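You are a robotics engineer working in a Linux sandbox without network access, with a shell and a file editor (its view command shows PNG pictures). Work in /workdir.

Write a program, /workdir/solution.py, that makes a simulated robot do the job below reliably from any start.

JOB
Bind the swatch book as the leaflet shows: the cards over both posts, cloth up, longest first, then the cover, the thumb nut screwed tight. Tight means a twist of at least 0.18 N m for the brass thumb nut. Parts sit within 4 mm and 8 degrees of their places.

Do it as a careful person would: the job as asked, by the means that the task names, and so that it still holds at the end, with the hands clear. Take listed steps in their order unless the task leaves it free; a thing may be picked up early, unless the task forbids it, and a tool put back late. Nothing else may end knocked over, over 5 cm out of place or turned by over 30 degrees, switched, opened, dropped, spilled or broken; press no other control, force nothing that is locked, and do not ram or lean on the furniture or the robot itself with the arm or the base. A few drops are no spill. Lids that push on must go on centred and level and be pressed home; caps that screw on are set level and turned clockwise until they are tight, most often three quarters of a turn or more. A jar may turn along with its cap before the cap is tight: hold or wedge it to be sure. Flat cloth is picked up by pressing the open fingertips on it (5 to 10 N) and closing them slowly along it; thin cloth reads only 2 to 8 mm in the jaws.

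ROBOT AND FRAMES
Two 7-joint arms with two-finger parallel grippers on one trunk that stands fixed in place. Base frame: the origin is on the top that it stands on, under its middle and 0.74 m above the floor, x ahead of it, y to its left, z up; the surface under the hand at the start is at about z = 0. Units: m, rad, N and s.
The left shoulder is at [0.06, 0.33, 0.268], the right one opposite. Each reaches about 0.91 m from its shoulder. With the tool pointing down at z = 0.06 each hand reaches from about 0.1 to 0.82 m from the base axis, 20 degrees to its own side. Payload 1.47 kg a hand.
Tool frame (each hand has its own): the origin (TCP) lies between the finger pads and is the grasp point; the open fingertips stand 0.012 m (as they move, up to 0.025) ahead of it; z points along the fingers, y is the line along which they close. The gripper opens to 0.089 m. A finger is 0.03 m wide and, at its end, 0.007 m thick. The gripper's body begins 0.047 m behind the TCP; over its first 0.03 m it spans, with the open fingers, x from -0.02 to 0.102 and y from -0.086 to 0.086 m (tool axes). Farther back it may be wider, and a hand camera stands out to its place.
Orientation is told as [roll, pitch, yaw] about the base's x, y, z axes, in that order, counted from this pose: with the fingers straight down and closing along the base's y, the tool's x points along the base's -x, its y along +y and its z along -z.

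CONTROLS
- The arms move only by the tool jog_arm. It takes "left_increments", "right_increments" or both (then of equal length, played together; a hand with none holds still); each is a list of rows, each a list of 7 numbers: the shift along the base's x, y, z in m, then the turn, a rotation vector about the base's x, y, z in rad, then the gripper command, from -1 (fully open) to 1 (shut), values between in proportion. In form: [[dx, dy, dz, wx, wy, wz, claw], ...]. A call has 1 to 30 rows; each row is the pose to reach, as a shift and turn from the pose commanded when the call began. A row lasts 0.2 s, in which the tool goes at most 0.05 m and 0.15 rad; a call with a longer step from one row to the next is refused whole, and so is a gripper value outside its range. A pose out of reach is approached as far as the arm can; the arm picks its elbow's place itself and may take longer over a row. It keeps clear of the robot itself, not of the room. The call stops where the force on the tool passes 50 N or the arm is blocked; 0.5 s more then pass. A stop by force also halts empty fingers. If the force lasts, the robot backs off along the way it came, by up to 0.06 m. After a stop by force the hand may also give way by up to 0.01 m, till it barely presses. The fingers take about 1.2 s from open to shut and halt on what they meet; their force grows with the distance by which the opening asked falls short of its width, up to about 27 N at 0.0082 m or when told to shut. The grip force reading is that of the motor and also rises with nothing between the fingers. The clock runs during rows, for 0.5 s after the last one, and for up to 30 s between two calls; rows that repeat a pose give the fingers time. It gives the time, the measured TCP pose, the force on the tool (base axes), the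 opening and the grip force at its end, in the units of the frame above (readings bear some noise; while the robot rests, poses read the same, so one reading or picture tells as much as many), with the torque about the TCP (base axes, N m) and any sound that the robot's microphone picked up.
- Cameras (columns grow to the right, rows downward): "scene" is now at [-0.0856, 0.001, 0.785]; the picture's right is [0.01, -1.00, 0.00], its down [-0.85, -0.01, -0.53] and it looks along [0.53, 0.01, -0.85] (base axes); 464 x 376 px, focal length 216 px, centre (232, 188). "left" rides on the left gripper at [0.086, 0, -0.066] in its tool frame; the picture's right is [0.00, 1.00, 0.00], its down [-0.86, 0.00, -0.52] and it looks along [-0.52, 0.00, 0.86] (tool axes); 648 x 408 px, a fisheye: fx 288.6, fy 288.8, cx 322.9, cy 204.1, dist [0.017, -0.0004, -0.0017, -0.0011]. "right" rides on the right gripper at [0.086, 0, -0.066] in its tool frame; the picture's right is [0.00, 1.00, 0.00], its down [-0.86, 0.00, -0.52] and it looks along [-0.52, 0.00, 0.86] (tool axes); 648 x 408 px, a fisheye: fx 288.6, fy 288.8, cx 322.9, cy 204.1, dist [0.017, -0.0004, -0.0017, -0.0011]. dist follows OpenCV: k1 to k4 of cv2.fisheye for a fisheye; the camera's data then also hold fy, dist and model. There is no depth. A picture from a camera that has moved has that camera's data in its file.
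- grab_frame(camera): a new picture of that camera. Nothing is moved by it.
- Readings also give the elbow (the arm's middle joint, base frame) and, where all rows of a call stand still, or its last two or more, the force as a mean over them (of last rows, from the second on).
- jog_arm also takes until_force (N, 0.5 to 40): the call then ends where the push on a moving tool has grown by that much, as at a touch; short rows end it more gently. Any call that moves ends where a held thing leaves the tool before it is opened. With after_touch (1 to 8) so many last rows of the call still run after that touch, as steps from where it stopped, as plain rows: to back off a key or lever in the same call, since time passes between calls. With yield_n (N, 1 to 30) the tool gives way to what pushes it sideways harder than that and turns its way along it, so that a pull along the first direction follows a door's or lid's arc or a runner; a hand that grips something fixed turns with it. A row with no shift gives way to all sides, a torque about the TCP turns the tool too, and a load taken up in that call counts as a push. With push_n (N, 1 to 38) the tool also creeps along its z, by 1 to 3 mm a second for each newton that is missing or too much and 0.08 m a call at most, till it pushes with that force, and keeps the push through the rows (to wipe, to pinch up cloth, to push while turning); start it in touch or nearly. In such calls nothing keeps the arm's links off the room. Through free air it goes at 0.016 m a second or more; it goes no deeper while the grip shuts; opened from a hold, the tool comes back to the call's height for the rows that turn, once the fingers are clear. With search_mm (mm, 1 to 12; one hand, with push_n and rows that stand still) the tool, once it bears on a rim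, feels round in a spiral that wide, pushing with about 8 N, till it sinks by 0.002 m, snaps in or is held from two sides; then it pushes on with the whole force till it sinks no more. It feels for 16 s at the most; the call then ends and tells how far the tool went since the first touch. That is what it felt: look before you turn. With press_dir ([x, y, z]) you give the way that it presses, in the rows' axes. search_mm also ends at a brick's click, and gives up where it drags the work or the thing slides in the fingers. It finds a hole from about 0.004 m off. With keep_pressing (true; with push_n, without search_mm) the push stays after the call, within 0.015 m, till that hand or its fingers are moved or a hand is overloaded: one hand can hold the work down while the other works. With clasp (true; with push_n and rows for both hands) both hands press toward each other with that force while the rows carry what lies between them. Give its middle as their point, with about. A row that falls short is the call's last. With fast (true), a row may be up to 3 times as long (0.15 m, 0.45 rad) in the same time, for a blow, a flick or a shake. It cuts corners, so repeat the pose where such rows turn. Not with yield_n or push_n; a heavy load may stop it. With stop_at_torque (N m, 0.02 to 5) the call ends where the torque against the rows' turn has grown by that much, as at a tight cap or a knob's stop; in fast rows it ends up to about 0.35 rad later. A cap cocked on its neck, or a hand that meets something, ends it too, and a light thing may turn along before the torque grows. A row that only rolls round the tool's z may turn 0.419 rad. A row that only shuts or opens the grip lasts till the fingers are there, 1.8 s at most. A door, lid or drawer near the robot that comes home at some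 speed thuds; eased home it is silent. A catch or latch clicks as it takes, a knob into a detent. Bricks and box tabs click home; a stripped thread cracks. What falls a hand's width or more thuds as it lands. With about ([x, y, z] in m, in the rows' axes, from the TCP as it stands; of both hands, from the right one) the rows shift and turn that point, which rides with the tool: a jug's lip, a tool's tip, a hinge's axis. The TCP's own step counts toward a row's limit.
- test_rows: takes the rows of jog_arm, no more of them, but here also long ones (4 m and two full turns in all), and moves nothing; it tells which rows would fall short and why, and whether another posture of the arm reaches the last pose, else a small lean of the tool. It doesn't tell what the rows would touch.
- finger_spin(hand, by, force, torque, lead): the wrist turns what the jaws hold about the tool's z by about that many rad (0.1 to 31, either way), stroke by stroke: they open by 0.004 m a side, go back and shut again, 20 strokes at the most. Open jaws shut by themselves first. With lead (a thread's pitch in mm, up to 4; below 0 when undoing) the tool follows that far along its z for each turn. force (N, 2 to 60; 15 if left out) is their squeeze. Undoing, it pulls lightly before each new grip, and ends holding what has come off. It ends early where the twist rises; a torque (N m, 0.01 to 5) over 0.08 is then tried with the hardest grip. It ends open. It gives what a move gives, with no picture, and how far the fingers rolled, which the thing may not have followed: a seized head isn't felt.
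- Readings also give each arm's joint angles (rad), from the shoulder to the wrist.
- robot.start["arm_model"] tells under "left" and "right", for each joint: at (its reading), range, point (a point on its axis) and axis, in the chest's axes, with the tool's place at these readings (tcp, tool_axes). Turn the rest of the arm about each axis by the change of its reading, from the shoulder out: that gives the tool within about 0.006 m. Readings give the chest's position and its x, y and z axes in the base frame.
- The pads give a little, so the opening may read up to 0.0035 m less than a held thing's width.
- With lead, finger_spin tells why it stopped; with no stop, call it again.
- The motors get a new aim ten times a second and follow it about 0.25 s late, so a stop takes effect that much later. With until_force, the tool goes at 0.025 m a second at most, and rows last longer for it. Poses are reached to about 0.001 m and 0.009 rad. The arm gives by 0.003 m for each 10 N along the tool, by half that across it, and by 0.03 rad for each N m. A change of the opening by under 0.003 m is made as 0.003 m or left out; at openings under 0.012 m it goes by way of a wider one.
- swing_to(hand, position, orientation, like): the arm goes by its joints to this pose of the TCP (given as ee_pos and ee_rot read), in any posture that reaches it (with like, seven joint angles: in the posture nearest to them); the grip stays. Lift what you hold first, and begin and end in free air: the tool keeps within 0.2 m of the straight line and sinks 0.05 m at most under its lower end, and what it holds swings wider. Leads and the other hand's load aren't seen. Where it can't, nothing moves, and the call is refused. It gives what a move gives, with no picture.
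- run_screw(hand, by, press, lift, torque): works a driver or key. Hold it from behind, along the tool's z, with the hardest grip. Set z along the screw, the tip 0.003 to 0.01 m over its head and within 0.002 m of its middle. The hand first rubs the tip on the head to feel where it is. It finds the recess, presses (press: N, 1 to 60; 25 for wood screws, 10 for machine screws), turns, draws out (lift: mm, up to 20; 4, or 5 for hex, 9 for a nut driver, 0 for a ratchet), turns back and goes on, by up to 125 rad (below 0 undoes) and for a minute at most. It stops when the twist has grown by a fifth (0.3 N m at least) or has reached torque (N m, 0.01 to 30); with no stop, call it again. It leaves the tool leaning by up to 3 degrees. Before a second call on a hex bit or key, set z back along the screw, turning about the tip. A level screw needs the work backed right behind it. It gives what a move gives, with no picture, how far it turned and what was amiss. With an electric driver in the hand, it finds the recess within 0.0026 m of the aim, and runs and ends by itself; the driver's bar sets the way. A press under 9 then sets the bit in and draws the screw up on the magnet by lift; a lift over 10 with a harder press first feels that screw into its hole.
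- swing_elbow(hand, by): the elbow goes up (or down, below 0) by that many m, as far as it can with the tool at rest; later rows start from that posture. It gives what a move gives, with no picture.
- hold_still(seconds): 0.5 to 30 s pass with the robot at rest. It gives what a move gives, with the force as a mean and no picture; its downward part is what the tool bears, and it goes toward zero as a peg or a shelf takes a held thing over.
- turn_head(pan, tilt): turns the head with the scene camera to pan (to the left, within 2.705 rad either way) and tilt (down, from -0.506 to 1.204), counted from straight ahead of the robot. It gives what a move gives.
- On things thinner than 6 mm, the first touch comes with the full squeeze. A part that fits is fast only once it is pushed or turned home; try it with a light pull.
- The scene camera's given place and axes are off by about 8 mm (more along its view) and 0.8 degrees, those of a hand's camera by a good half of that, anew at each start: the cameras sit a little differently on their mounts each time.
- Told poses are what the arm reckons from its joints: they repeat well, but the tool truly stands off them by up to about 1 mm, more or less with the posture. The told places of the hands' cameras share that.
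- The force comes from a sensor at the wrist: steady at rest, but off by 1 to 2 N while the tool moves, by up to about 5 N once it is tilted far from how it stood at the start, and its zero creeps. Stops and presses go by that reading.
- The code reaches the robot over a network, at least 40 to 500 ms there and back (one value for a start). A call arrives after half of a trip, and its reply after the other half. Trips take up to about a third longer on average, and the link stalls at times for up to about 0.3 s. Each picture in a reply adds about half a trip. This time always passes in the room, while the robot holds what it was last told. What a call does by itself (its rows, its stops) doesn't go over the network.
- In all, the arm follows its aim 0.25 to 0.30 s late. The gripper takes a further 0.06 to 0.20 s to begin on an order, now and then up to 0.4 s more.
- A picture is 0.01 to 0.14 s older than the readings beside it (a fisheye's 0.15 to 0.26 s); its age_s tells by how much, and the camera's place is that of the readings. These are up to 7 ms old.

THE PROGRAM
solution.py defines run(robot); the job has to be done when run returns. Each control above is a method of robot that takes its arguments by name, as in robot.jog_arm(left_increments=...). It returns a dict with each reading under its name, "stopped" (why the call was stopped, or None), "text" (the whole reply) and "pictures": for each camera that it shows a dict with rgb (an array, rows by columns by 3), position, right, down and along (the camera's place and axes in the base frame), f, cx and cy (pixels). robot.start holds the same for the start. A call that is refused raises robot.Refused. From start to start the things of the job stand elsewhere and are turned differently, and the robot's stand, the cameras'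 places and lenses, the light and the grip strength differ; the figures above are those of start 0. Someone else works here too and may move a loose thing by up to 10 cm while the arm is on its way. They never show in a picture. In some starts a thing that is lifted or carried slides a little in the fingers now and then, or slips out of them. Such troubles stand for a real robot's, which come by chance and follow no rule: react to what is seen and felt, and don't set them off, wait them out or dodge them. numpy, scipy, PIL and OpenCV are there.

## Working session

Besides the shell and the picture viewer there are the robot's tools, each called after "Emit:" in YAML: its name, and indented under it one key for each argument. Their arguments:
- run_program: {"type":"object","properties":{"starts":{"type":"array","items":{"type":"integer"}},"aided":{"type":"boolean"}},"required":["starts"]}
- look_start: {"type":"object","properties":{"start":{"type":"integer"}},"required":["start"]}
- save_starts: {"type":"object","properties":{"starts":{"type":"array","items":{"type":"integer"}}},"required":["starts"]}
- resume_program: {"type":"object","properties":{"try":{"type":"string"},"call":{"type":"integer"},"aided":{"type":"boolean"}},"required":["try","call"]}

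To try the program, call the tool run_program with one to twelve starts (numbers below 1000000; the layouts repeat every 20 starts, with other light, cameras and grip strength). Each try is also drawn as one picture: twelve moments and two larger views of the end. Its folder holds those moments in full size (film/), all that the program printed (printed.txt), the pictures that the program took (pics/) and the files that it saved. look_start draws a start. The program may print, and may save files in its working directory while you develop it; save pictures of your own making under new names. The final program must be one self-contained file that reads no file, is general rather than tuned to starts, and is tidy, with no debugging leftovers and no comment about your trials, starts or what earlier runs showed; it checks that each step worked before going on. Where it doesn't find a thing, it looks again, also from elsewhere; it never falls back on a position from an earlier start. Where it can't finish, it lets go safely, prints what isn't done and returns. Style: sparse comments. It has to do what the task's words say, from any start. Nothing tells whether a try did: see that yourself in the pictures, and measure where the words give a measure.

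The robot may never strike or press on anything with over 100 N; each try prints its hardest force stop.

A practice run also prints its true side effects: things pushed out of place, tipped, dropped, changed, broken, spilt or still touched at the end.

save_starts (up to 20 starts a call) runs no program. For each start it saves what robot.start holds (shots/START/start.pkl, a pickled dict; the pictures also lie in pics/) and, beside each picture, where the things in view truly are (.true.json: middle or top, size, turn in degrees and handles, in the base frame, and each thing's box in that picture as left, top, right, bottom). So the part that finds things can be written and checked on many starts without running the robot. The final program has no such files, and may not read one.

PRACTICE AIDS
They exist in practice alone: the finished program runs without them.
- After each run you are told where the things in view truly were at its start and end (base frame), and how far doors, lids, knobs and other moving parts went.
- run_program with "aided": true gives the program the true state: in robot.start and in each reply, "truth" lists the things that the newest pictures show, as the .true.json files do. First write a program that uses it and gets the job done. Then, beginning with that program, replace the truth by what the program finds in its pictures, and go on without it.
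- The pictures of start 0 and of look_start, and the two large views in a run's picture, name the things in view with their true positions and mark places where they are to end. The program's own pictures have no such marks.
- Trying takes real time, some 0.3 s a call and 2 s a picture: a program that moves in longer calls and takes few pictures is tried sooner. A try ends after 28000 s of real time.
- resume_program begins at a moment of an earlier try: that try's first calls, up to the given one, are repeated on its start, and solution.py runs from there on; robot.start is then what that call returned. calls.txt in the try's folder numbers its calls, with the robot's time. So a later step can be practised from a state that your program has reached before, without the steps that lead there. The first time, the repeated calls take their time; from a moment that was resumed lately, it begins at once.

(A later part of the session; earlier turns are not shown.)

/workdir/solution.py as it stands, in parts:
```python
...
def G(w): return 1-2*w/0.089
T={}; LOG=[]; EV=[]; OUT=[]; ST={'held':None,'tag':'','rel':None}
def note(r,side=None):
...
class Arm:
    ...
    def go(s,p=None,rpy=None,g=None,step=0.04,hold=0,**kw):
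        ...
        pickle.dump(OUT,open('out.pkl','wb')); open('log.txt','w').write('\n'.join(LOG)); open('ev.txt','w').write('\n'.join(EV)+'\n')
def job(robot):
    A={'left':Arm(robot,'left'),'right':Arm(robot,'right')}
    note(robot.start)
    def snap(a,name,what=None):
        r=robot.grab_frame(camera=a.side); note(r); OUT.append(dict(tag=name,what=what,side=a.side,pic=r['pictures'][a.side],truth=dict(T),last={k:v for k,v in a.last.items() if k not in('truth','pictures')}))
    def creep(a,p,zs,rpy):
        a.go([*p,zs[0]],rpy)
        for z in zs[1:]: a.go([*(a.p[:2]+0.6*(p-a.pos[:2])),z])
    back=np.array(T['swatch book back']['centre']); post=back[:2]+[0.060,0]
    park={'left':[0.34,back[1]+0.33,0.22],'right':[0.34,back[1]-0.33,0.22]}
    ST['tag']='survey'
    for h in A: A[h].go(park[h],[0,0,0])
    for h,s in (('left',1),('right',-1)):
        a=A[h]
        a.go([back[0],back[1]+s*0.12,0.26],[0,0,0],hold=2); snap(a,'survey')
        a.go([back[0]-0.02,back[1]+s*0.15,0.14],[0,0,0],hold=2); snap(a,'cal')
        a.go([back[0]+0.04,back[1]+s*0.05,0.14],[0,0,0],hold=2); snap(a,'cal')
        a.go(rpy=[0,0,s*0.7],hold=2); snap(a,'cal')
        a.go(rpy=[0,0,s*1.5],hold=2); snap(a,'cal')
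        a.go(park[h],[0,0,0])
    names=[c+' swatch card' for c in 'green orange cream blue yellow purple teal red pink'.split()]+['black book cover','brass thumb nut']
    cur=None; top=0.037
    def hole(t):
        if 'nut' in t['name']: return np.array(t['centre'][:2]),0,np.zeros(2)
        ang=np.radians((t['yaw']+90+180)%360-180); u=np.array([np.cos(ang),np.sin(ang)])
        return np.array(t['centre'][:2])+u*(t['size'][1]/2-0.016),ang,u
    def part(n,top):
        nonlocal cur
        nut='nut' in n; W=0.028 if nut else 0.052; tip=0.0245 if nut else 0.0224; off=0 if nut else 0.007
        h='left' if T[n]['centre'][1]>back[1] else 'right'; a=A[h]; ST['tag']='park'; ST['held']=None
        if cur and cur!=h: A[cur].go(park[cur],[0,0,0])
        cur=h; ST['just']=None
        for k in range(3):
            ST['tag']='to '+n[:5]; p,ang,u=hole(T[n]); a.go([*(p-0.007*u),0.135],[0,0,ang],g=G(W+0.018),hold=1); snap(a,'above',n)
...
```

```bash
cd /workdir; cp solution.py aided2.py; python3 - <<'E'
s=open('aided2.py').read()
s=s[:s.index('def job(robot):')]+'''
def job(robot):
    a=Arm(robot,'left'); b=Arm(robot,'right'); note(robot.start)
    def snap(a,name,what=None):
        r=robot.grab_frame(camera=a.side); note(r); OUT.append(dict(tag=name,what=what,side=a.side,pic=r['pictures'][a.side],truth=dict(T),last={k:v for k,v in a.last.items() if k not in('truth','pictures')}))
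    back=np.array(T['swatch book back']['centre'])
    b.go([0.34,back[1]-0.33,0.22],[0,0,0])
    a.go([back[0],back[1]+0.15,0.26],[0,0,0],hold=2); snap(a,'survey')
    home={n:dict(T[n]) for n in T}
    for k in range(36):
        n=['green','blue','cream'][k%3]+' swatch card'; mid=(k//3)%2
        t=T[n]; L=t['size'][1]
        if np.linalg.norm(np.array(t['centre'])-home[n]['centre'])>0.012 or abs(t['yaw']+90)>3 or t['tilt']>2: continue
        x=t['centre'][0]+(0 if mid else L/2-0.025); y=t['centre'][1]
        ST['tag']='%d mid'%k if mid else '%d head'%k
        a.go([x,y,0.10],g=G(0.07)); a.go([x,y,0.051]); a.go(g=1,hold=2); ST['held']=n; ST['rel']=None; note(a.last,'left')
        n0=len(EV)
        for p in ([x,y,0.13],[x+0.03,y+0.08,0.13],[x,y,0.13],[x,y,0.12]):
            a.go(p)
            if a.last['left_opening']<0.04: break
        if len(EV)>n0: snap(a,'slid',n)
        if a.last['left_opening']<0.04:
            a.go(g=G(0.07),hold=3); EV.append('LOST %s %s %s %s'%(n,T[n]['centre'],T[n]['yaw'],T[n]['tilt'])); snap(a,'lost',n); ST['held']=None; continue
        ST['held']=None; ST['just']=n
        a.go([home[n]['centre'][0]+(0 if mid else L/2-0.025),home[n]['centre'][1],0.07]); a.go([*a.p[:2],0.0515],step=0.005,until_force=10); a.go(g=G(0.07),hold=1); a.go([*a.p[:2],0.10])
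'''
open('solution.py','w').write(s)
E
```

```text
(no output)
```

Emit:
run_program:
  starts: [0,2,4,5,10,11]
  aided: true

```text
start 0: the program ran to its end; ended at 628 s after 407 calls; force stops 0; side effects: none; picture: runs/011_start0/film.png
truly, at the start (base frame, m): green swatch card middle [0.332, 0.135, 0.038], turned -90.0 degrees; orange swatch card middle [0.434, -0.14, 0.038], turned -90.0 degrees; cream swatch card middle [0.439, 0.305, 0.038], turned -90.0 degrees; blue swatch card middle [0.315, 0.22, 0.038], turned -90.0 degrees; yellow swatch card middle [0.45, -0.055, 0.038], turned -90.0 degrees; purple swatch card middle [0.455, 0.22, 0.038], turned -90.0 degrees; teal swatch card middle [0.299, -0.055, 0.038], turned -90.0 degrees; red swatch card middle [0.293, 0.305, 0.038], turned -90.0 degrees; pink swatch card middle [0.472, 0.135, 0.038], turned -90.0 degrees; black book cover middle [0.282, -0.14, 0.04], turned -90.0 degrees; brass thumb nut middle [0.36, -0.225, 0.035], turned -90.0 degrees; swatch book back middle [0.38, 0.04, 0.061], turned -90.0 degrees; swatch work board middle [0.38, 0.04, 0.018], turned -90.0 degrees; swatch book leaflet middle [0.635, 0.05, 0.133], turned -89.0 degrees; teal t-shirt middle [0.527, 0.554, 0.036], its own corners (two of the hem, then the upper outer ends) [[0.519, 0.572, 0.025], [0.513, 0.552, 0.005], [0.588, 0.535, 0.005], [0.423, 0.53, 0.012]], the middle of its top edge [0.524, 0.492, 0.005], 19% lying open; sample basket middle [0.52, 0.55, 0.03], turned -90.0 degrees
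truly, at the end (base frame, m): green swatch card middle [0.333, 0.135, 0.038], turned -90.0 degrees; orange swatch card middle [0.434, -0.14, 0.038], turned -90.0 degrees; cream swatch card middle [0.438, 0.304, 0.038], turned -90.0 degrees; blue swatch card middle [0.315, 0.219, 0.038], turned -90.0 degrees; yellow swatch card middle [0.45, -0.055, 0.038], turned -90.0 degrees; purple swatch card middle [0.455, 0.22, 0.038], turned -90.0 degrees; teal swatch card middle [0.299, -0.055, 0.038], turned -90.0 degrees; red swatch card middle [0.293, 0.305, 0.038], turned -90.0 degrees; pink swatch card middle [0.472, 0.135, 0.038], turned -90.0 degrees; black book cover middle [0.282, -0.14, 0.04], turned -90.0 degrees; brass thumb nut middle [0.36, -0.225, 0.035], turned -90.0 degrees; sample basket middle [0.52, 0.55, 0.03], turned -90.0 degrees; teal t-shirt middle [0.527, 0.554, 0.036], its own corners (two of the hem, then the upper outer ends) [[0.519, 0.572, 0.025], [0.513, 0.552, 0.005], [0.588, 0.535, 0.005], [0.423, 0.53, 0.012]], the middle of its top edge [0.524, 0.492, 0.005], 19% lying open; swatch book back middle [0.38, 0.04, 0.061], turned -90.0 degrees; swatch work board middle [0.38, 0.04, 0.018], turned -90.0 degrees; swatch book leaflet middle [0.635, 0.05, 0.133], turned -89.0 degrees

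start 2: the program ran to its end; ended at 525 s after 401 calls; force stops 0; side effects: none; picture: runs/011_start2/film.png
truly, at the start (base frame, m): green swatch card middle [0.332, 0.085, 0.038], turned -90.0 degrees; orange swatch card middle [0.434, -0.19, 0.038], turned -90.0 degrees; cream swatch card middle [0.439, 0.255, 0.038], turned -90.0 degrees; blue swatch card middle [0.315, 0.17, 0.038], turned -90.0 degrees; yellow swatch card middle [0.45, -0.105, 0.038], turned -90.0 degrees; purple swatch card middle [0.455, 0.17, 0.038], turned -90.0 degrees; teal swatch card middle [0.299, -0.105, 0.038], turned -90.0 degrees; red swatch card middle [0.293, 0.255, 0.038], turned -90.0 degrees; pink swatch card middle [0.472, 0.085, 0.038], turned -90.0 degrees; black book cover middle [0.282, -0.19, 0.04], turned -90.0 degrees; brass thumb nut middle [0.36, -0.275, 0.035], turned -90.0 degrees; swatch book back middle [0.38, -0.01, 0.061], turned -90.0 degrees; swatch work board middle [0.38, -0.01, 0.018], turned -90.0 degrees; swatch book leaflet middle [0.636, 0.007, 0.133], turned -91.0 degrees; checked neckerchief middle [0.542, -0.518, 0.021], its own corners [[0.514, -0.556, 0.001], [0.441, -0.469, 0.004], [0.515, -0.456, 0.025], [0.67, -0.607, 0.001]], 26% lying open
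truly, at the end (base frame, m): green swatch card middle [0.332, 0.085, 0.038], turned -90.0 degrees; orange swatch card middle [0.434, -0.19, 0.038], turned -90.0 degrees; cream swatch card middle [0.439, 0.255, 0.038], turned -90.0 degrees; blue swatch card middle [0.316, 0.17, 0.038], turned -90.0 degrees; yellow swatch card middle [0.45, -0.105, 0.038], turned -90.0 degrees; purple swatch card middle [0.455, 0.17, 0.038], turned -90.0 degrees; teal swatch card middle [0.299, -0.105, 0.038], turned -90.0 degrees; red swatch card middle [0.293, 0.255, 0.038], turned -90.0 degrees; pink swatch card middle [0.472, 0.085, 0.038], turned -90.0 degrees; black book cover middle [0.282, -0.19, 0.04], turned -90.0 degrees; brass thumb nut middle [0.36, -0.275, 0.035], turned -90.0 degrees; sample basket middle [0.52, 0.5, 0.03], turned -90.0 degrees; teal t-shirt middle [0.527, 0.504, 0.036], its own corners (two of the hem, then the upper outer ends) [[0.519, 0.522, 0.025], [0.513, 0.502, 0.005], [0.588, 0.485, 0.005], [0.423, 0.48, 0.012]], the middle of its top edge [0.524, 0.442, 0.005], 19% lying open; swatch book back middle [0.38, -0.01, 0.061], turned -90.0 degrees; swatch work board middle [0.38, -0.01, 0.018], turned -90.0 degrees; swatch book leaflet middle [0.636, 0.007, 0.133], turned -91.0 degrees

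start 4: the program ran to its end; ended at 561 s after 403 calls; force stops 0; side effects: none; picture: runs/011_start4/film.png
truly, at the start (base frame, m): green swatch card middle [0.332, 0.085, 0.038], turned -90.0 degrees; orange swatch card middle [0.434, -0.19, 0.038], turned -90.0 degrees; cream swatch card middle [0.439, 0.255, 0.038], turned -90.0 degrees; blue swatch card middle [0.315, 0.17, 0.038], turned -90.0 degrees; yellow swatch card middle [0.45, -0.105, 0.038], turned -90.0 degrees; purple swatch card middle [0.455, 0.17, 0.038], turned -90.0 degrees; teal swatch card middle [0.299, -0.105, 0.038], turned -90.0 degrees; red swatch card middle [0.293, 0.255, 0.038], turned -90.0 degrees; pink swatch card middle [0.472, 0.085, 0.038], turned -90.0 degrees; black book cover middle [0.282, -0.19, 0.04], turned -90.0 degrees; brass thumb nut middle [0.36, -0.275, 0.035], turned -90.0 degrees; swatch book back middle [0.38, -0.01, 0.061], turned -90.0 degrees; swatch work board middle [0.38, -0.01, 0.018], turned -90.0 degrees; swatch book leaflet middle [0.642, 0.006, 0.133], turned -91.0 degrees; checked neckerchief middle [0.542, -0.518, 0.021], its own corners [[0.514, -0.556, 0.001], [0.441, -0.469, 0.004], [0.515, -0.456, 0.025], [0.67, -0.607, 0.001]], 26% lying open
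truly, at the end (base frame, m): green swatch card middle [0.331, 0.085, 0.038], turned -90.0 degrees; orange swatch card middle [0.434, -0.19, 0.038], turned -90.0 degrees; cream swatch card middle [0.439, 0.254, 0.038], turned -90.0 degrees; blue swatch card middle [0.316, 0.17, 0.038], turned -90.0 degrees; yellow swatch card middle [0.45, -0.105, 0.038], turned -90.0 degrees; purple swatch card middle [0.455, 0.17, 0.038], turned -90.0 degrees; teal swatch card middle [0.299, -0.105, 0.038], turned -90.0 degrees; red swatch card middle [0.293, 0.255, 0.038], turned -90.0 degrees; pink swatch card middle [0.472, 0.085, 0.038], turned -90.0 degrees; black book cover middle [0.282, -0.19, 0.04], turned -90.0 degrees; brass thumb nut middle [0.36, -0.275, 0.035], turned -90.0 degrees; sample basket middle [0.52, 0.5, 0.03], turned -90.0 degrees; teal t-shirt middle [0.527, 0.504, 0.036], its own corners (two of the hem, then the upper outer ends) [[0.519, 0.522, 0.025], [0.513, 0.502, 0.005], [0.588, 0.485, 0.005], [0.423, 0.48, 0.012]], the middle of its top edge [0.524, 0.442, 0.005], 19% lying open; swatch book back middle [0.38, -0.01, 0.061], turned -90.0 degrees; swatch work board middle [0.38, -0.01, 0.018], turned -90.0 degrees; swatch book leaflet middle [0.642, 0.006, 0.133], turned -91.0 degrees

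start 5: the program ran to its end; ended at 657 s after 400 calls; force stops 0; side effects: none; picture: runs/011_start5/film.png
truly, at the start (base frame, m): green swatch card middle [0.332, 0.085, 0.038], turned -90.0 degrees; orange swatch card middle [0.434, -0.19, 0.038], turned -90.0 degrees; cream swatch card middle [0.439, 0.255, 0.038], turned -90.0 degrees; blue swatch card middle [0.315, 0.17, 0.038], turned -90.0 degrees; yellow swatch card middle [0.45, -0.105, 0.038], turned -90.0 degrees; purple swatch card middle [0.455, 0.17, 0.038], turned -90.0 degrees; teal swatch card middle [0.299, -0.105, 0.038], turned -90.0 degrees; red swatch card middle [0.293, 0.255, 0.038], turned -90.0 degrees; pink swatch card middle [0.472, 0.085, 0.038], turned -90.0 degrees; black book cover middle [0.282, -0.19, 0.04], turned -90.0 degrees; brass thumb nut middle [0.36, -0.275, 0.035], turned -90.0 degrees; swatch book back middle [0.38, -0.01, 0.061], turned -90.0 degrees; swatch work board middle [0.38, -0.01, 0.018], turned -90.0 degrees; swatch book leaflet middle [0.639, -0.005, 0.133], turned -88.0 degrees; checked neckerchief middle [0.542, -0.518, 0.021], its own corners [[0.514, -0.556, 0.001], [0.441, -0.469, 0.004], [0.515, -0.456, 0.025], [0.67, -0.607, 0.001]], 26% lying open
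truly, at the end (base frame, m): green swatch card middle [0.332, 0.085, 0.038], turned -90.0 degrees; orange swatch card middle [0.434, -0.19, 0.038], turned -90.0 degrees; cream swatch card middle [0.438, 0.254, 0.038], turned -90.0 degrees; blue swatch card middle [0.314, 0.17, 0.038], turned -90.0 degrees; yellow swatch card middle [0.45, -0.105, 0.038], turned -90.0 degrees; purple swatch card middle [0.455, 0.17, 0.038], turned -90.0 degrees; teal swatch card middle [0.299, -0.105, 0.038], turned -90.0 degrees; red swatch card middle [0.293, 0.255, 0.038], turned -90.0 degrees; pink swatch card middle [0.472, 0.085, 0.038], turned -90.0 degrees; black book cover middle [0.282, -0.19, 0.04], turned -90.0 degrees; brass thumb nut middle [0.36, -0.275, 0.035], turned -90.0 degrees; sample basket middle [0.52, 0.5, 0.03], turned -90.0 degrees; teal t-shirt middle [0.527, 0.504, 0.036], its own corners (two of the hem, then the upper outer ends) [[0.519, 0.522, 0.025], [0.513, 0.502, 0.005], [0.588, 0.485, 0.005], [0.423, 0.48, 0.012]], the middle of its top edge [0.524, 0.442, 0.005], 19% lying open; swatch book back middle [0.38, -0.01, 0.061], turned -90.0 degrees; swatch work board middle [0.38, -0.01, 0.018], turned -90.0 degrees; swatch book leaflet middle [0.639, -0.005, 0.133], turned -88.0 degrees

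start 10: the program ran to its end; ended at 505 s after 293 calls; force stops 0; side effects: none; picture: runs/011_start10/film.png
truly, at the start (base frame, m): green swatch card middle [0.332, 0.035, 0.038], turned -90.0 degrees; orange swatch card middle [0.434, -0.24, 0.038], turned -90.0 degrees; cream swatch card middle [0.439, 0.205, 0.038], turned -90.0 degrees; blue swatch card middle [0.315, 0.12, 0.038], turned -90.0 degrees; yellow swatch card middle [0.45, -0.155, 0.038], turned -90.0 degrees; purple swatch card middle [0.455, 0.12, 0.038], turned -90.0 degrees; teal swatch card middle [0.299, -0.155, 0.038], turned -90.0 degrees; red swatch card middle [0.293, 0.205, 0.038], turned -90.0 degrees; pink swatch card middle [0.472, 0.035, 0.038], turned -90.0 degrees; black book cover middle [0.282, -0.24, 0.04], turned -90.0 degrees; brass thumb nut middle [0.36, -0.325, 0.035], turned -90.0 degrees; swatch book back middle [0.38, -0.06, 0.061], turned -90.0 degrees; swatch work board middle [0.38, -0.06, 0.018], turned -90.0 degrees; swatch book leaflet middle [0.63, -0.062, 0.133], turned -91.0 degrees
truly, at the end (base frame, m): green swatch card middle [0.331, 0.035, 0.038], turned -90.0 degrees; orange swatch card middle [0.434, -0.24, 0.038], turned -90.0 degrees; cream swatch card middle [0.439, 0.205, 0.038], turned -90.0 degrees; blue swatch card middle [0.335, 0.165, 0.029], turned -90.0 degrees; yellow swatch card middle [0.45, -0.155, 0.038], turned -90.0 degrees; purple swatch card middle [0.455, 0.12, 0.038], turned -90.0 degrees; teal swatch card middle [0.299, -0.155, 0.038], turned -90.0 degrees; red swatch card middle [0.295, 0.208, 0.038], turned -94.0 degrees; pink swatch card middle [0.472, 0.035, 0.038], turned -90.0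 degrees; black book cover middle [0.282, -0.24, 0.04], turned -90.0 degrees; brass thumb nut middle [0.36, -0.325, 0.035], turned -90.0 degrees; sample basket middle [0.52, 0.45, 0.03], turned -90.0 degrees; teal t-shirt middle [0.527, 0.454, 0.036], its own corners (two of the hem, then the upper outer ends) [[0.519, 0.472, 0.025], [0.513, 0.452, 0.005], [0.588, 0.435, 0.005], [0.423, 0.43, 0.012]], the middle of its top edge [0.524, 0.392, 0.005], 19% lying open; swatch book back middle [0.38, -0.06, 0.061], turned -90.0 degrees; swatch work board middle [0.38, -0.06, 0.018], turned -90.0 degrees; swatch book leaflet middle [0.63, -0.062, 0.133], turned -91.0 degrees

start 11: the program ran to its end; ended at 521 s after 404 calls; force stops 0; side effects: none; picture: runs/011_start11/film.png
truly, at the start (base frame, m): green swatch card middle [0.332, 0.085, 0.038], turned -90.0 degrees; orange swatch card middle [0.433, -0.19, 0.038], turned -90.0 degrees; cream swatch card middle [0.439, 0.255, 0.038], turned -90.0 degrees; blue swatch card middle [0.315, 0.17, 0.038], turned -90.0 degrees; yellow swatch card middle [0.45, -0.105, 0.038], turned -90.0 degrees; purple swatch card middle [0.455, 0.17, 0.038], turned -90.0 degrees; teal swatch card middle [0.299, -0.105, 0.038], turned -90.0 degrees; red swatch card middle [0.293, 0.255, 0.038], turned -90.0 degrees; pink swatch card middle [0.472, 0.085, 0.038], turned -90.0 degrees; black book cover middle [0.282, -0.19, 0.04], turned -90.0 degrees; brass thumb nut middle [0.36, -0.275, 0.035], turned -90.0 degrees; swatch book back middle [0.38, -0.01, 0.061], turned -90.0 degrees; swatch work board middle [0.38, -0.01, 0.018], turned -90.0 degrees; swatch book leaflet middle [0.643, -0.092, 0.133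], turned -90.0 degrees
truly, at the end (base frame, m): green swatch card middle [0.331, 0.085, 0.038], turned -90.0 degrees; orange swatch card middle [0.434, -0.19, 0.038], turned -90.0 degrees; cream swatch card middle [0.439, 0.255, 0.038], turned -90.0 degrees; blue swatch card middle [0.316, 0.17, 0.038], turned -90.0 degrees; yellow swatch card middle [0.45, -0.105, 0.038], turned -90.0 degrees; purple swatch card middle [0.456, 0.17, 0.038], turned -90.0 degrees; teal swatch card middle [0.299, -0.105, 0.038], turned -90.0 degrees; red swatch card middle [0.294, 0.255, 0.038], turned -90.0 degrees; pink swatch card middle [0.472, 0.085, 0.038], turned -90.0 degrees; black book cover middle [0.282, -0.19, 0.04], turned -90.0 degrees; brass thumb nut middle [0.36, -0.275, 0.035], turned -90.0 degrees; sample basket middle [0.52, 0.5, 0.03], turned -90.0 degrees; teal t-shirt middle [0.528, 0.504, 0.036], its own corners (two of the hem, then the upper outer ends) [[0.519, 0.522, 0.025], [0.513, 0.501, 0.005], [0.588, 0.485, 0.005], [0.423, 0.48, 0.012]], the middle of its top edge [0.524, 0.442, 0.005], 19% lying open; swatch book back middle [0.38, -0.01, 0.061], turned -90.0 degrees; swatch work board middle [0.38, -0.01, 0.018], turned -90.0 degrees; checked neckerchief middle [0.542, -0.519, 0.021], its own corners [[0.514, -0.556, 0.001], [0.441, -0.47, 0.004], [0.515, -0.456, 0.025], [0.67, -0.607, 0.001]], 26% lying open
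```

```bash
cd /workdir; for d in runs/011_*; do echo == $d; cut -c1-170 $d/ev.txt; done
```

```text
== runs/011_start0
29.0 SLID blue s 1 head d=[-0. -0. -8.  0. 11.] op=0.0521
114.6 SLID green  6 head d=[-0.  0. -3.  0.  2.] op=0.0517
132.4 SLID blue s 7 head d=[ 0.  0. -2.  0.  2.] op=0.0517
148.8 SLID cream  8 head d=[ 1. -1. -4.  0.  4.] op=0.0521
231.7 SLID blue s 13 head d=[ 1.  1. -4.  0.  6.] op=0.0521
511.3 SLID cream  29 mid d=[ 1.  1. -6.  0.  0.] op=0.0521
529.5 SLID green  30 head d=[-0.  0. -2.  0.  1.] op=0.0521
583.8 SLID green  33 mid d=[ 0. -0. -3.  0. -1.] op=0.0521
== runs/011_start10
89.1 SLID blue s 4 mid d=[-0. -0. -4.  0.  0.] op=0.0521
128.0 SLID green  6 head d=[  7.   0. -36.   1.  33.] op=0.0521
129.6 MOVED blue swatch c 6 head [0.315, 0.12, 0.038]->[0.335, 0.165, 0.029] yaw -90.0 tilt 0
132.5 SLID green  6 head d=[-1. -1.  3. -0. -3.] op=0.0521
320.1 SLID green  21 mid d=[ 0. -0. -3. -0.  0.] op=0.0521
450.2 SLID cream  32 head d=[ 0. -1. -4. -0.  3.] op=0.0517
== runs/011_start11
40.1 SLID cream  2 head d=[-1. -0. -4.  0.  4.] op=0.0519
335.0 SLID cream  23 mid d=[ 0. -1. -5.  0.  0.] op=0.0519
377.8 SLID cream  26 head d=[ 1.  0. -4.  0.  4.] op=0.0519
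427.2 SLID cream  29 mid d=[-0. -0. -6. -1.  1.] op=0.0519
441.1 SLID green  30 head d=[ 0.  1. -3.  0.  3.] op=0.0516
== runs/011_start2
100.5 SLID green  6 head d=[ 1. -1. -8. -0.  7.] op=0.052
129.2 SLID cream  8 head d=[ 1.  0. -4.  0.  4.] op=0.052
== runs/011_start4
44.3 SLID cream  2 head d=[ 0. -0. -2.  0.  2.] op=0.0517
60.4 SLID green  3 mid d=[-1.  0. -4. -0.  0.] op=0.0519
255.6 SLID blue s 16 mid d=[ 1.  0. -4.  0.  0.] op=0.0519
554.5 SLID cream  35 mid d=[ 0. -0. -3.  0.  0.] op=0.0519
== runs/011_start5
646.7 SLID cream  35 mid d=[ 0. -0. -6.  0.  0.] op=0.052
649.6 SLID cream  35 mid d=[-1.  1. -3.  0.  0.] op=0.052
```

```bash
cd /workdir && ls && cat aided2.py && cat cam.py && cat base.py
```

```text
aided.py
aided2.py
base.py
cam.py
mont.py
pics
runs
shots
show_truth.py
solution.py
start0
v
import numpy as np, pickle
from scipy.spatial.transform import Rotation as Rot
R0=np.diag([-1.,1.,-1.])
def rot_of(rpy): return Rot.from_euler('xyz',rpy).as_matrix()@R0
def G(w): return 1-2*w/0.089
T={}; LOG=[]; EV=[]; OUT=[]; ST={'held':None,'tag':'','rel':None}
def note(r,side=None):
    for t in r.get('truth',[]):
        if 'size' not in t: continue
        o=T.get(t['name']); T[t['name']]=t
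        if t['name']==ST['held']:
            if side:
                rel=np.r_[(np.array(t['centre'])-r[side+'_ee_pos'])*1000,t['yaw']+90-np.degrees(r[side+'_ee_rot'][2]),t['tilt']]
                if ST['rel'] is not None and (np.abs(rel-ST['rel'])>1.9).any(): EV.append('%s SLID %s %s d=%s op=%s'%(r['time_s'],t['name'][:6],ST['tag'],np.round(rel-ST['rel']),r[side+'_opening'])); ST['rel']=rel
                if ST['rel'] is None: ST['rel']=rel
        elif o and (np.abs(np.array(o['centre'])-t['centre']).max()>0.0035) and t['name']!=ST.get('just'): EV.append('%s MOVED %s %s %s->%s yaw %s tilt %s'%(r.get('time_s'),t['name'][:13],ST['tag'],o['centre'],t['centre'],t['yaw'],t['tilt']))
class Arm:
    def __init__(s,robot,side):
        s.r=robot; s.side=side; s.last=robot.start; s.sync(); s.g=-1
    @property
    def pos(s): return np.array(s.last[s.side+'_ee_pos'])
    def sync(s): s.p=s.pos; s.R=rot_of(s.last[s.side+'_ee_rot'])
    def go(s,p=None,rpy=None,g=None,step=0.04,hold=0,**kw):
        p=s.p if p is None else np.array(p,float); R=s.R if rpy is None else rot_of(rpy); g=s.g if g is None else g
        d=p-s.p; w=Rot.from_matrix(R@s.R.T).as_rotvec()
        n=max(1,int(np.ceil(max(np.linalg.norm(d)/step,np.linalg.norm(w)/0.13))))
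        rows=[[*(d*(i/n)),*(w*(i/n)),g] for i in range(1,n+1)]
        rows+=[rows[-1]]*hold
        r=s.r.jog_arm(**{s.side+'_increments':[[float(x) for x in q] for q in rows]},**kw)
        p0=s.p; s.p,s.R,s.g,s.last=p,R,g,r
        if r['stopped'] and 'line' in r['stopped']: s.p=p0+d*np.dot(s.pos-p0,d)/np.dot(d,d)
        elif r['stopped'] or 'push_n' in kw or 'short' in r['text']: s.sync()
        note(r,s.side)
        LOG.append(' '.join(map(str,(r['time_s'],ST['tag'],s.side,np.round(p,4),'->',r[s.side+'_ee_pos'],r[s.side+'_ee_rot'],'F',r[s.side+'_force'],r[s.side+'_wrist_torque'],'op',r[s.side+'_opening'],r[s.side+'_finger_force'],r['text'].split('head pan')[1][22:].replace('\n',' / ')[:110],[(t['centre'],t['yaw'],t['tilt']) for t in r['truth'] if t['name']==ST['held']]))))
        return r
def run(robot):
    try: job(robot)
    finally:
        pickle.dump(OUT,open('out.pkl','wb')); open('log.txt','w').write('\n'.join(LOG)); open('ev.txt','w').write('\n'.join(EV)+'\n')
def job(robot):
    A={'left':Arm(robot,'left'),'right':Arm(robot,'right')}
    note(robot.start)
    def snap(a,name,what=None):
        r=robot.grab_frame(camera=a.side); note(r); OUT.append(dict(tag=name,what=what,side=a.side,pic=r['pictures'][a.side],truth=dict(T),last={k:v for k,v in a.last.items() if k not in('truth','pictures')}))
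    def creep(a,p,zs,rpy):
        a.go([*p,zs[0]],rpy)
        for z in zs[1:]: a.go([*(a.p[:2]+0.6*(p-a.pos[:2])),z])
    back=np.array(T['swatch book back']['centre']); post=back[:2]+[0.060,0]
    park={'left':[0.34,back[1]+0.33,0.22],'right':[0.34,back[1]-0.33,0.22]}
    ST['tag']='survey'
    for h in A: A[h].go(park[h],[0,0,0])
    for h,s in (('left',1),('right',-1)):
        a=A[h]
        a.go([back[0],back[1]+s*0.12,0.26],[0,0,0],hold=2); snap(a,'survey')
        a.go([back[0]-0.02,back[1]+s*0.15,0.14],[0,0,0],hold=2); snap(a,'cal')
        a.go([back[0]+0.04,back[1]+s*0.05,0.14],[0,0,0],hold=2); snap(a,'cal')
        a.go(rpy=[0,0,s*0.7],hold=2); snap(a,'cal')
        a.go(rpy=[0,0,s*1.5],hold=2); snap(a,'cal')
        a.go(park[h],[0,0,0])
    names=[c+' swatch card' for c in 'green orange cream blue yellow purple teal red pink'.split()]+['black book cover','brass thumb nut']
    cur=None; top=0.037
    def hole(t):
        if 'nut' in t['name']: return np.array(t['centre'][:2]),0,np.zeros(2)
        ang=np.radians((t['yaw']+90+180)%360-180); u=np.array([np.cos(ang),np.sin(ang)])
        return np.array(t['centre'][:2])+u*(t['size'][1]/2-0.016),ang,u
    def part(n,top):
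        nonlocal cur
        nut='nut' in n; W=0.028 if nut else 0.052; tip=0.0245 if nut else 0.0224; off=0 if nut else 0.007
        h='left' if T[n]['centre'][1]>back[1] else 'right'; a=A[h]; ST['tag']='park'; ST['held']=None
        if cur and cur!=h: A[cur].go(park[cur],[0,0,0])
        cur=h; ST['just']=None
        for k in range(3):
            ST['tag']='to '+n[:5]; p,ang,u=hole(T[n]); a.go([*(p-0.007*u),0.135],[0,0,ang],g=G(W+0.018),hold=1); snap(a,'above',n)
            if np.linalg.norm(hole(T[n])[0]-p)<0.002: break
        if T[n]['tilt']>12 or abs(ang)>1: EV.append('GIVE UP %s'%T[n]); return -1
        zb=T[n]['centre'][2]-T[n]['size'][2]/2; zt=max(zb-0.005,0.0285 if zb>0.02 else 0.0015); under=max(zb-zt,0)
        ST['tag']='lower'; a.go([*(p-0.007*u),zt+tip+0.02]); a.go([*(p-0.007*u),zt+tip],step=0.005,until_force=5); snap(a,'low',n)
        if np.linalg.norm(hole(T[n])[0]-p)>0.003:
            EV.append('MOVED LATE'); a.go([*a.p[:2],0.135]); return 0
        ST['tag']='grip'; a.go(g=1,hold=2); ST['held']=n; ST['rel']=None; note(a.last,h)
        def lost():
            if a.last[h+'_opening']<W-0.006 or 'left the tool' in a.last['text']:
                a.go(g=G(W+0.018),hold=2); ST['held']=None
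                EV.append('%s LOST %s %s -> %s %s %s'%(a.last['time_s'],n[:6],ST['tag'],T[n]['centre'],T[n]['yaw'],T[n]['tilt'])); a.go([*a.p[:2],0.14]); snap(a,'lost',n); return True
        ST['tag']='lift'; a.go([*(p-0.007*u),0.13])
        if lost(): return 0
        snap(a,'lifted',n)
        ST['tag']='carry'; a.go([post[0]-off,post[1],0.13],[0,0,0],hold=1)
        if lost(): return 0
        snap(a,'over',n)
        p,ang,u=hole(T[n]); e=post-p; dz=a.pos[2]-T[n]['centre'][2]+T[n]['size'][2]/2
        tgt=a.pos[:2]+e if np.linalg.norm(e)>0.0015 else post-[off,0]
        ST['tag']='creep'; creep(a,tgt,dz+np.array([0.104,0.100,0.097]),[0,0,-ang])
        if lost(): return 0
        seat=(0.087 if nut else top)+dz
        for k in range(6):
            ST['tag']='down'; r=a.go([*a.p[:2],seat-0.003],step=0.004,until_force=4)
            if lost(): return 0
            if a.p[2]<seat+under+0.003: break
            ST['tag']='press'; z=a.pos[2]; a.go([*a.p[:2],z-0.002],hold=2)
            if lost(): return 0
            if a.last[h+'_force'][2]<3: EV.append('pressed through %.4f'%(z-dz)); continue
            ST['tag']='search'; t0=a.last['time_s']; r=a.go(hold=1,push_n=5,search_mm=3); EV.append('search %s at %.4f -> %.4f in %.0f s %s'%(n[:5],z-dz,a.pos[2]-dz,r['time_s']-t0,str(r['stopped'])[30:60]))
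            if lost(): return 0
        else: EV.append('STUCK'); return -1
        snap(a,'down',n); ST['held']=None; ST['just']=n
        ST['tag']='release'; a.go(g=G(W+0.012),hold=1); a.go([*a.p[:2],0.135]); snap(a,'done',n); return 1
    for n in names:
        for k in range(3):
            ok=part(n,top)
            if not ok and np.linalg.norm(hole(T[n])[0]-post)<0.002 and T[n]['centre'][2]<top+0.02: ok=1
            if ok: break
        if ok!=1: break
        top+=T[n]['size'][2]
    EV.append('END %s %s'%(n,ok))
import numpy as np, cv2
def axes(p): return np.array([p['right'],p['down'],p['along']],float)
def project(p,X,pos=None,A=None):
    A=axes(p) if A is None else A; pos=np.asarray(p['position'],float) if pos is None else pos
    c=(np.asarray(X,float)-pos)@A.T
    if 'dist' not in p:
        return np.stack([p['cx']+p['f']*c[...,0]/c[...,2],p['cy']+p['f']*c[...,1]/c[...,2]],-1)
    r=np.hypot(c[...,0],c[...,1])+1e-12; th=np.arctan2(r,c[...,2]); k=p['dist']; t2=th*th
    d=th*(1+t2*(k[0]+t2*(k[1]+t2*(k[2]+t2*k[3]))))
    return np.stack([p['cx']+p['f']*d*c[...,0]/r,p['cy']+p['fy']*d*c[...,1]/r],-1)
def ray(p,uv):
    uv=np.asarray(uv,float); x=(uv[...,0]-p['cx'])/p['f']; y=(uv[...,1]-p['cy'])/p['fy']; d=np.hypot(x,y)+1e-12; th=d.copy(); k=p['dist']
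    for _ in range(8):
        t2=th*th; th=d/(1+t2*(k[0]+t2*(k[1]+t2*(k[2]+t2*k[3]))))
    return np.stack([np.sin(th)*x/d,np.sin(th)*y/d,np.cos(th)],-1)@axes(p)
def ortho(p,x0,x1,y0,y1,z,res):
    xs=np.arange(x1,x0,-res); ys=np.arange(y1,y0,-res)
    X,Y=np.meshgrid(xs,ys,indexing='ij'); uv=project(p,np.stack([X,Y,np.full_like(X,z)],-1)).astype(np.float32)
    return cv2.remap(p['rgb'],uv[...,0],uv[...,1],cv2.INTER_CUBIC)
import numpy as np, pickle, time
from scipy.spatial.transform import Rotation as Rot
R0=np.diag([-1.,1.,-1.])
def rot_of(rpy): return Rot.from_euler('xyz',rpy).as_matrix()@R0
class Arm:
    def __init__(s,robot,side):
        s.r=robot; s.side=side; s.last=robot.start
        s.p=np.array(robot.start[side+'_ee_pos']); s.R=rot_of(robot.start[side+'_ee_rot']); s.g=-1+2*(1-min(robot.start[side+'_opening'],0.089)/0.089)
    def go(s,p=None,rpy=None,g=None,step=0.04,hold=0,**kw):
        p=s.p if p is None else np.array(p,float); R=s.R if rpy is None else rot_of(rpy); g=s.g if g is None else g
        d=p-s.p; w=Rot.from_matrix(R@s.R.T).as_rotvec()
        n=max(1,int(np.ceil(max(np.linalg.norm(d)/step,np.linalg.norm(w)/0.13))))
        rows=[[*(d*(i/n)),*(w*(i/n)),g] for i in range(1,n+1)]
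        rows+=[rows[-1]]*hold
        r=s.r.jog_arm(**{s.side+'_increments':[[float(x) for x in q] for q in rows]},**kw)
        s.p,s.R,s.g,s.last=p,R,g,r
        if r['stopped']:
            s.p=np.array(r[s.side+'_ee_pos']); s.R=rot_of(r[s.side+'_ee_rot'])
        print(s.side,np.round(p,4),'->',r[s.side+'_ee_pos'],r[s.side+'_ee_rot'],'F',r[s.side+'_force'],'T',r[s.side+'_wrist_torque'],'op',r[s.side+'_opening'],r[s.side+'_finger_force'],r['stopped'],r['time_s'],list(r['pictures']))
        return r
```

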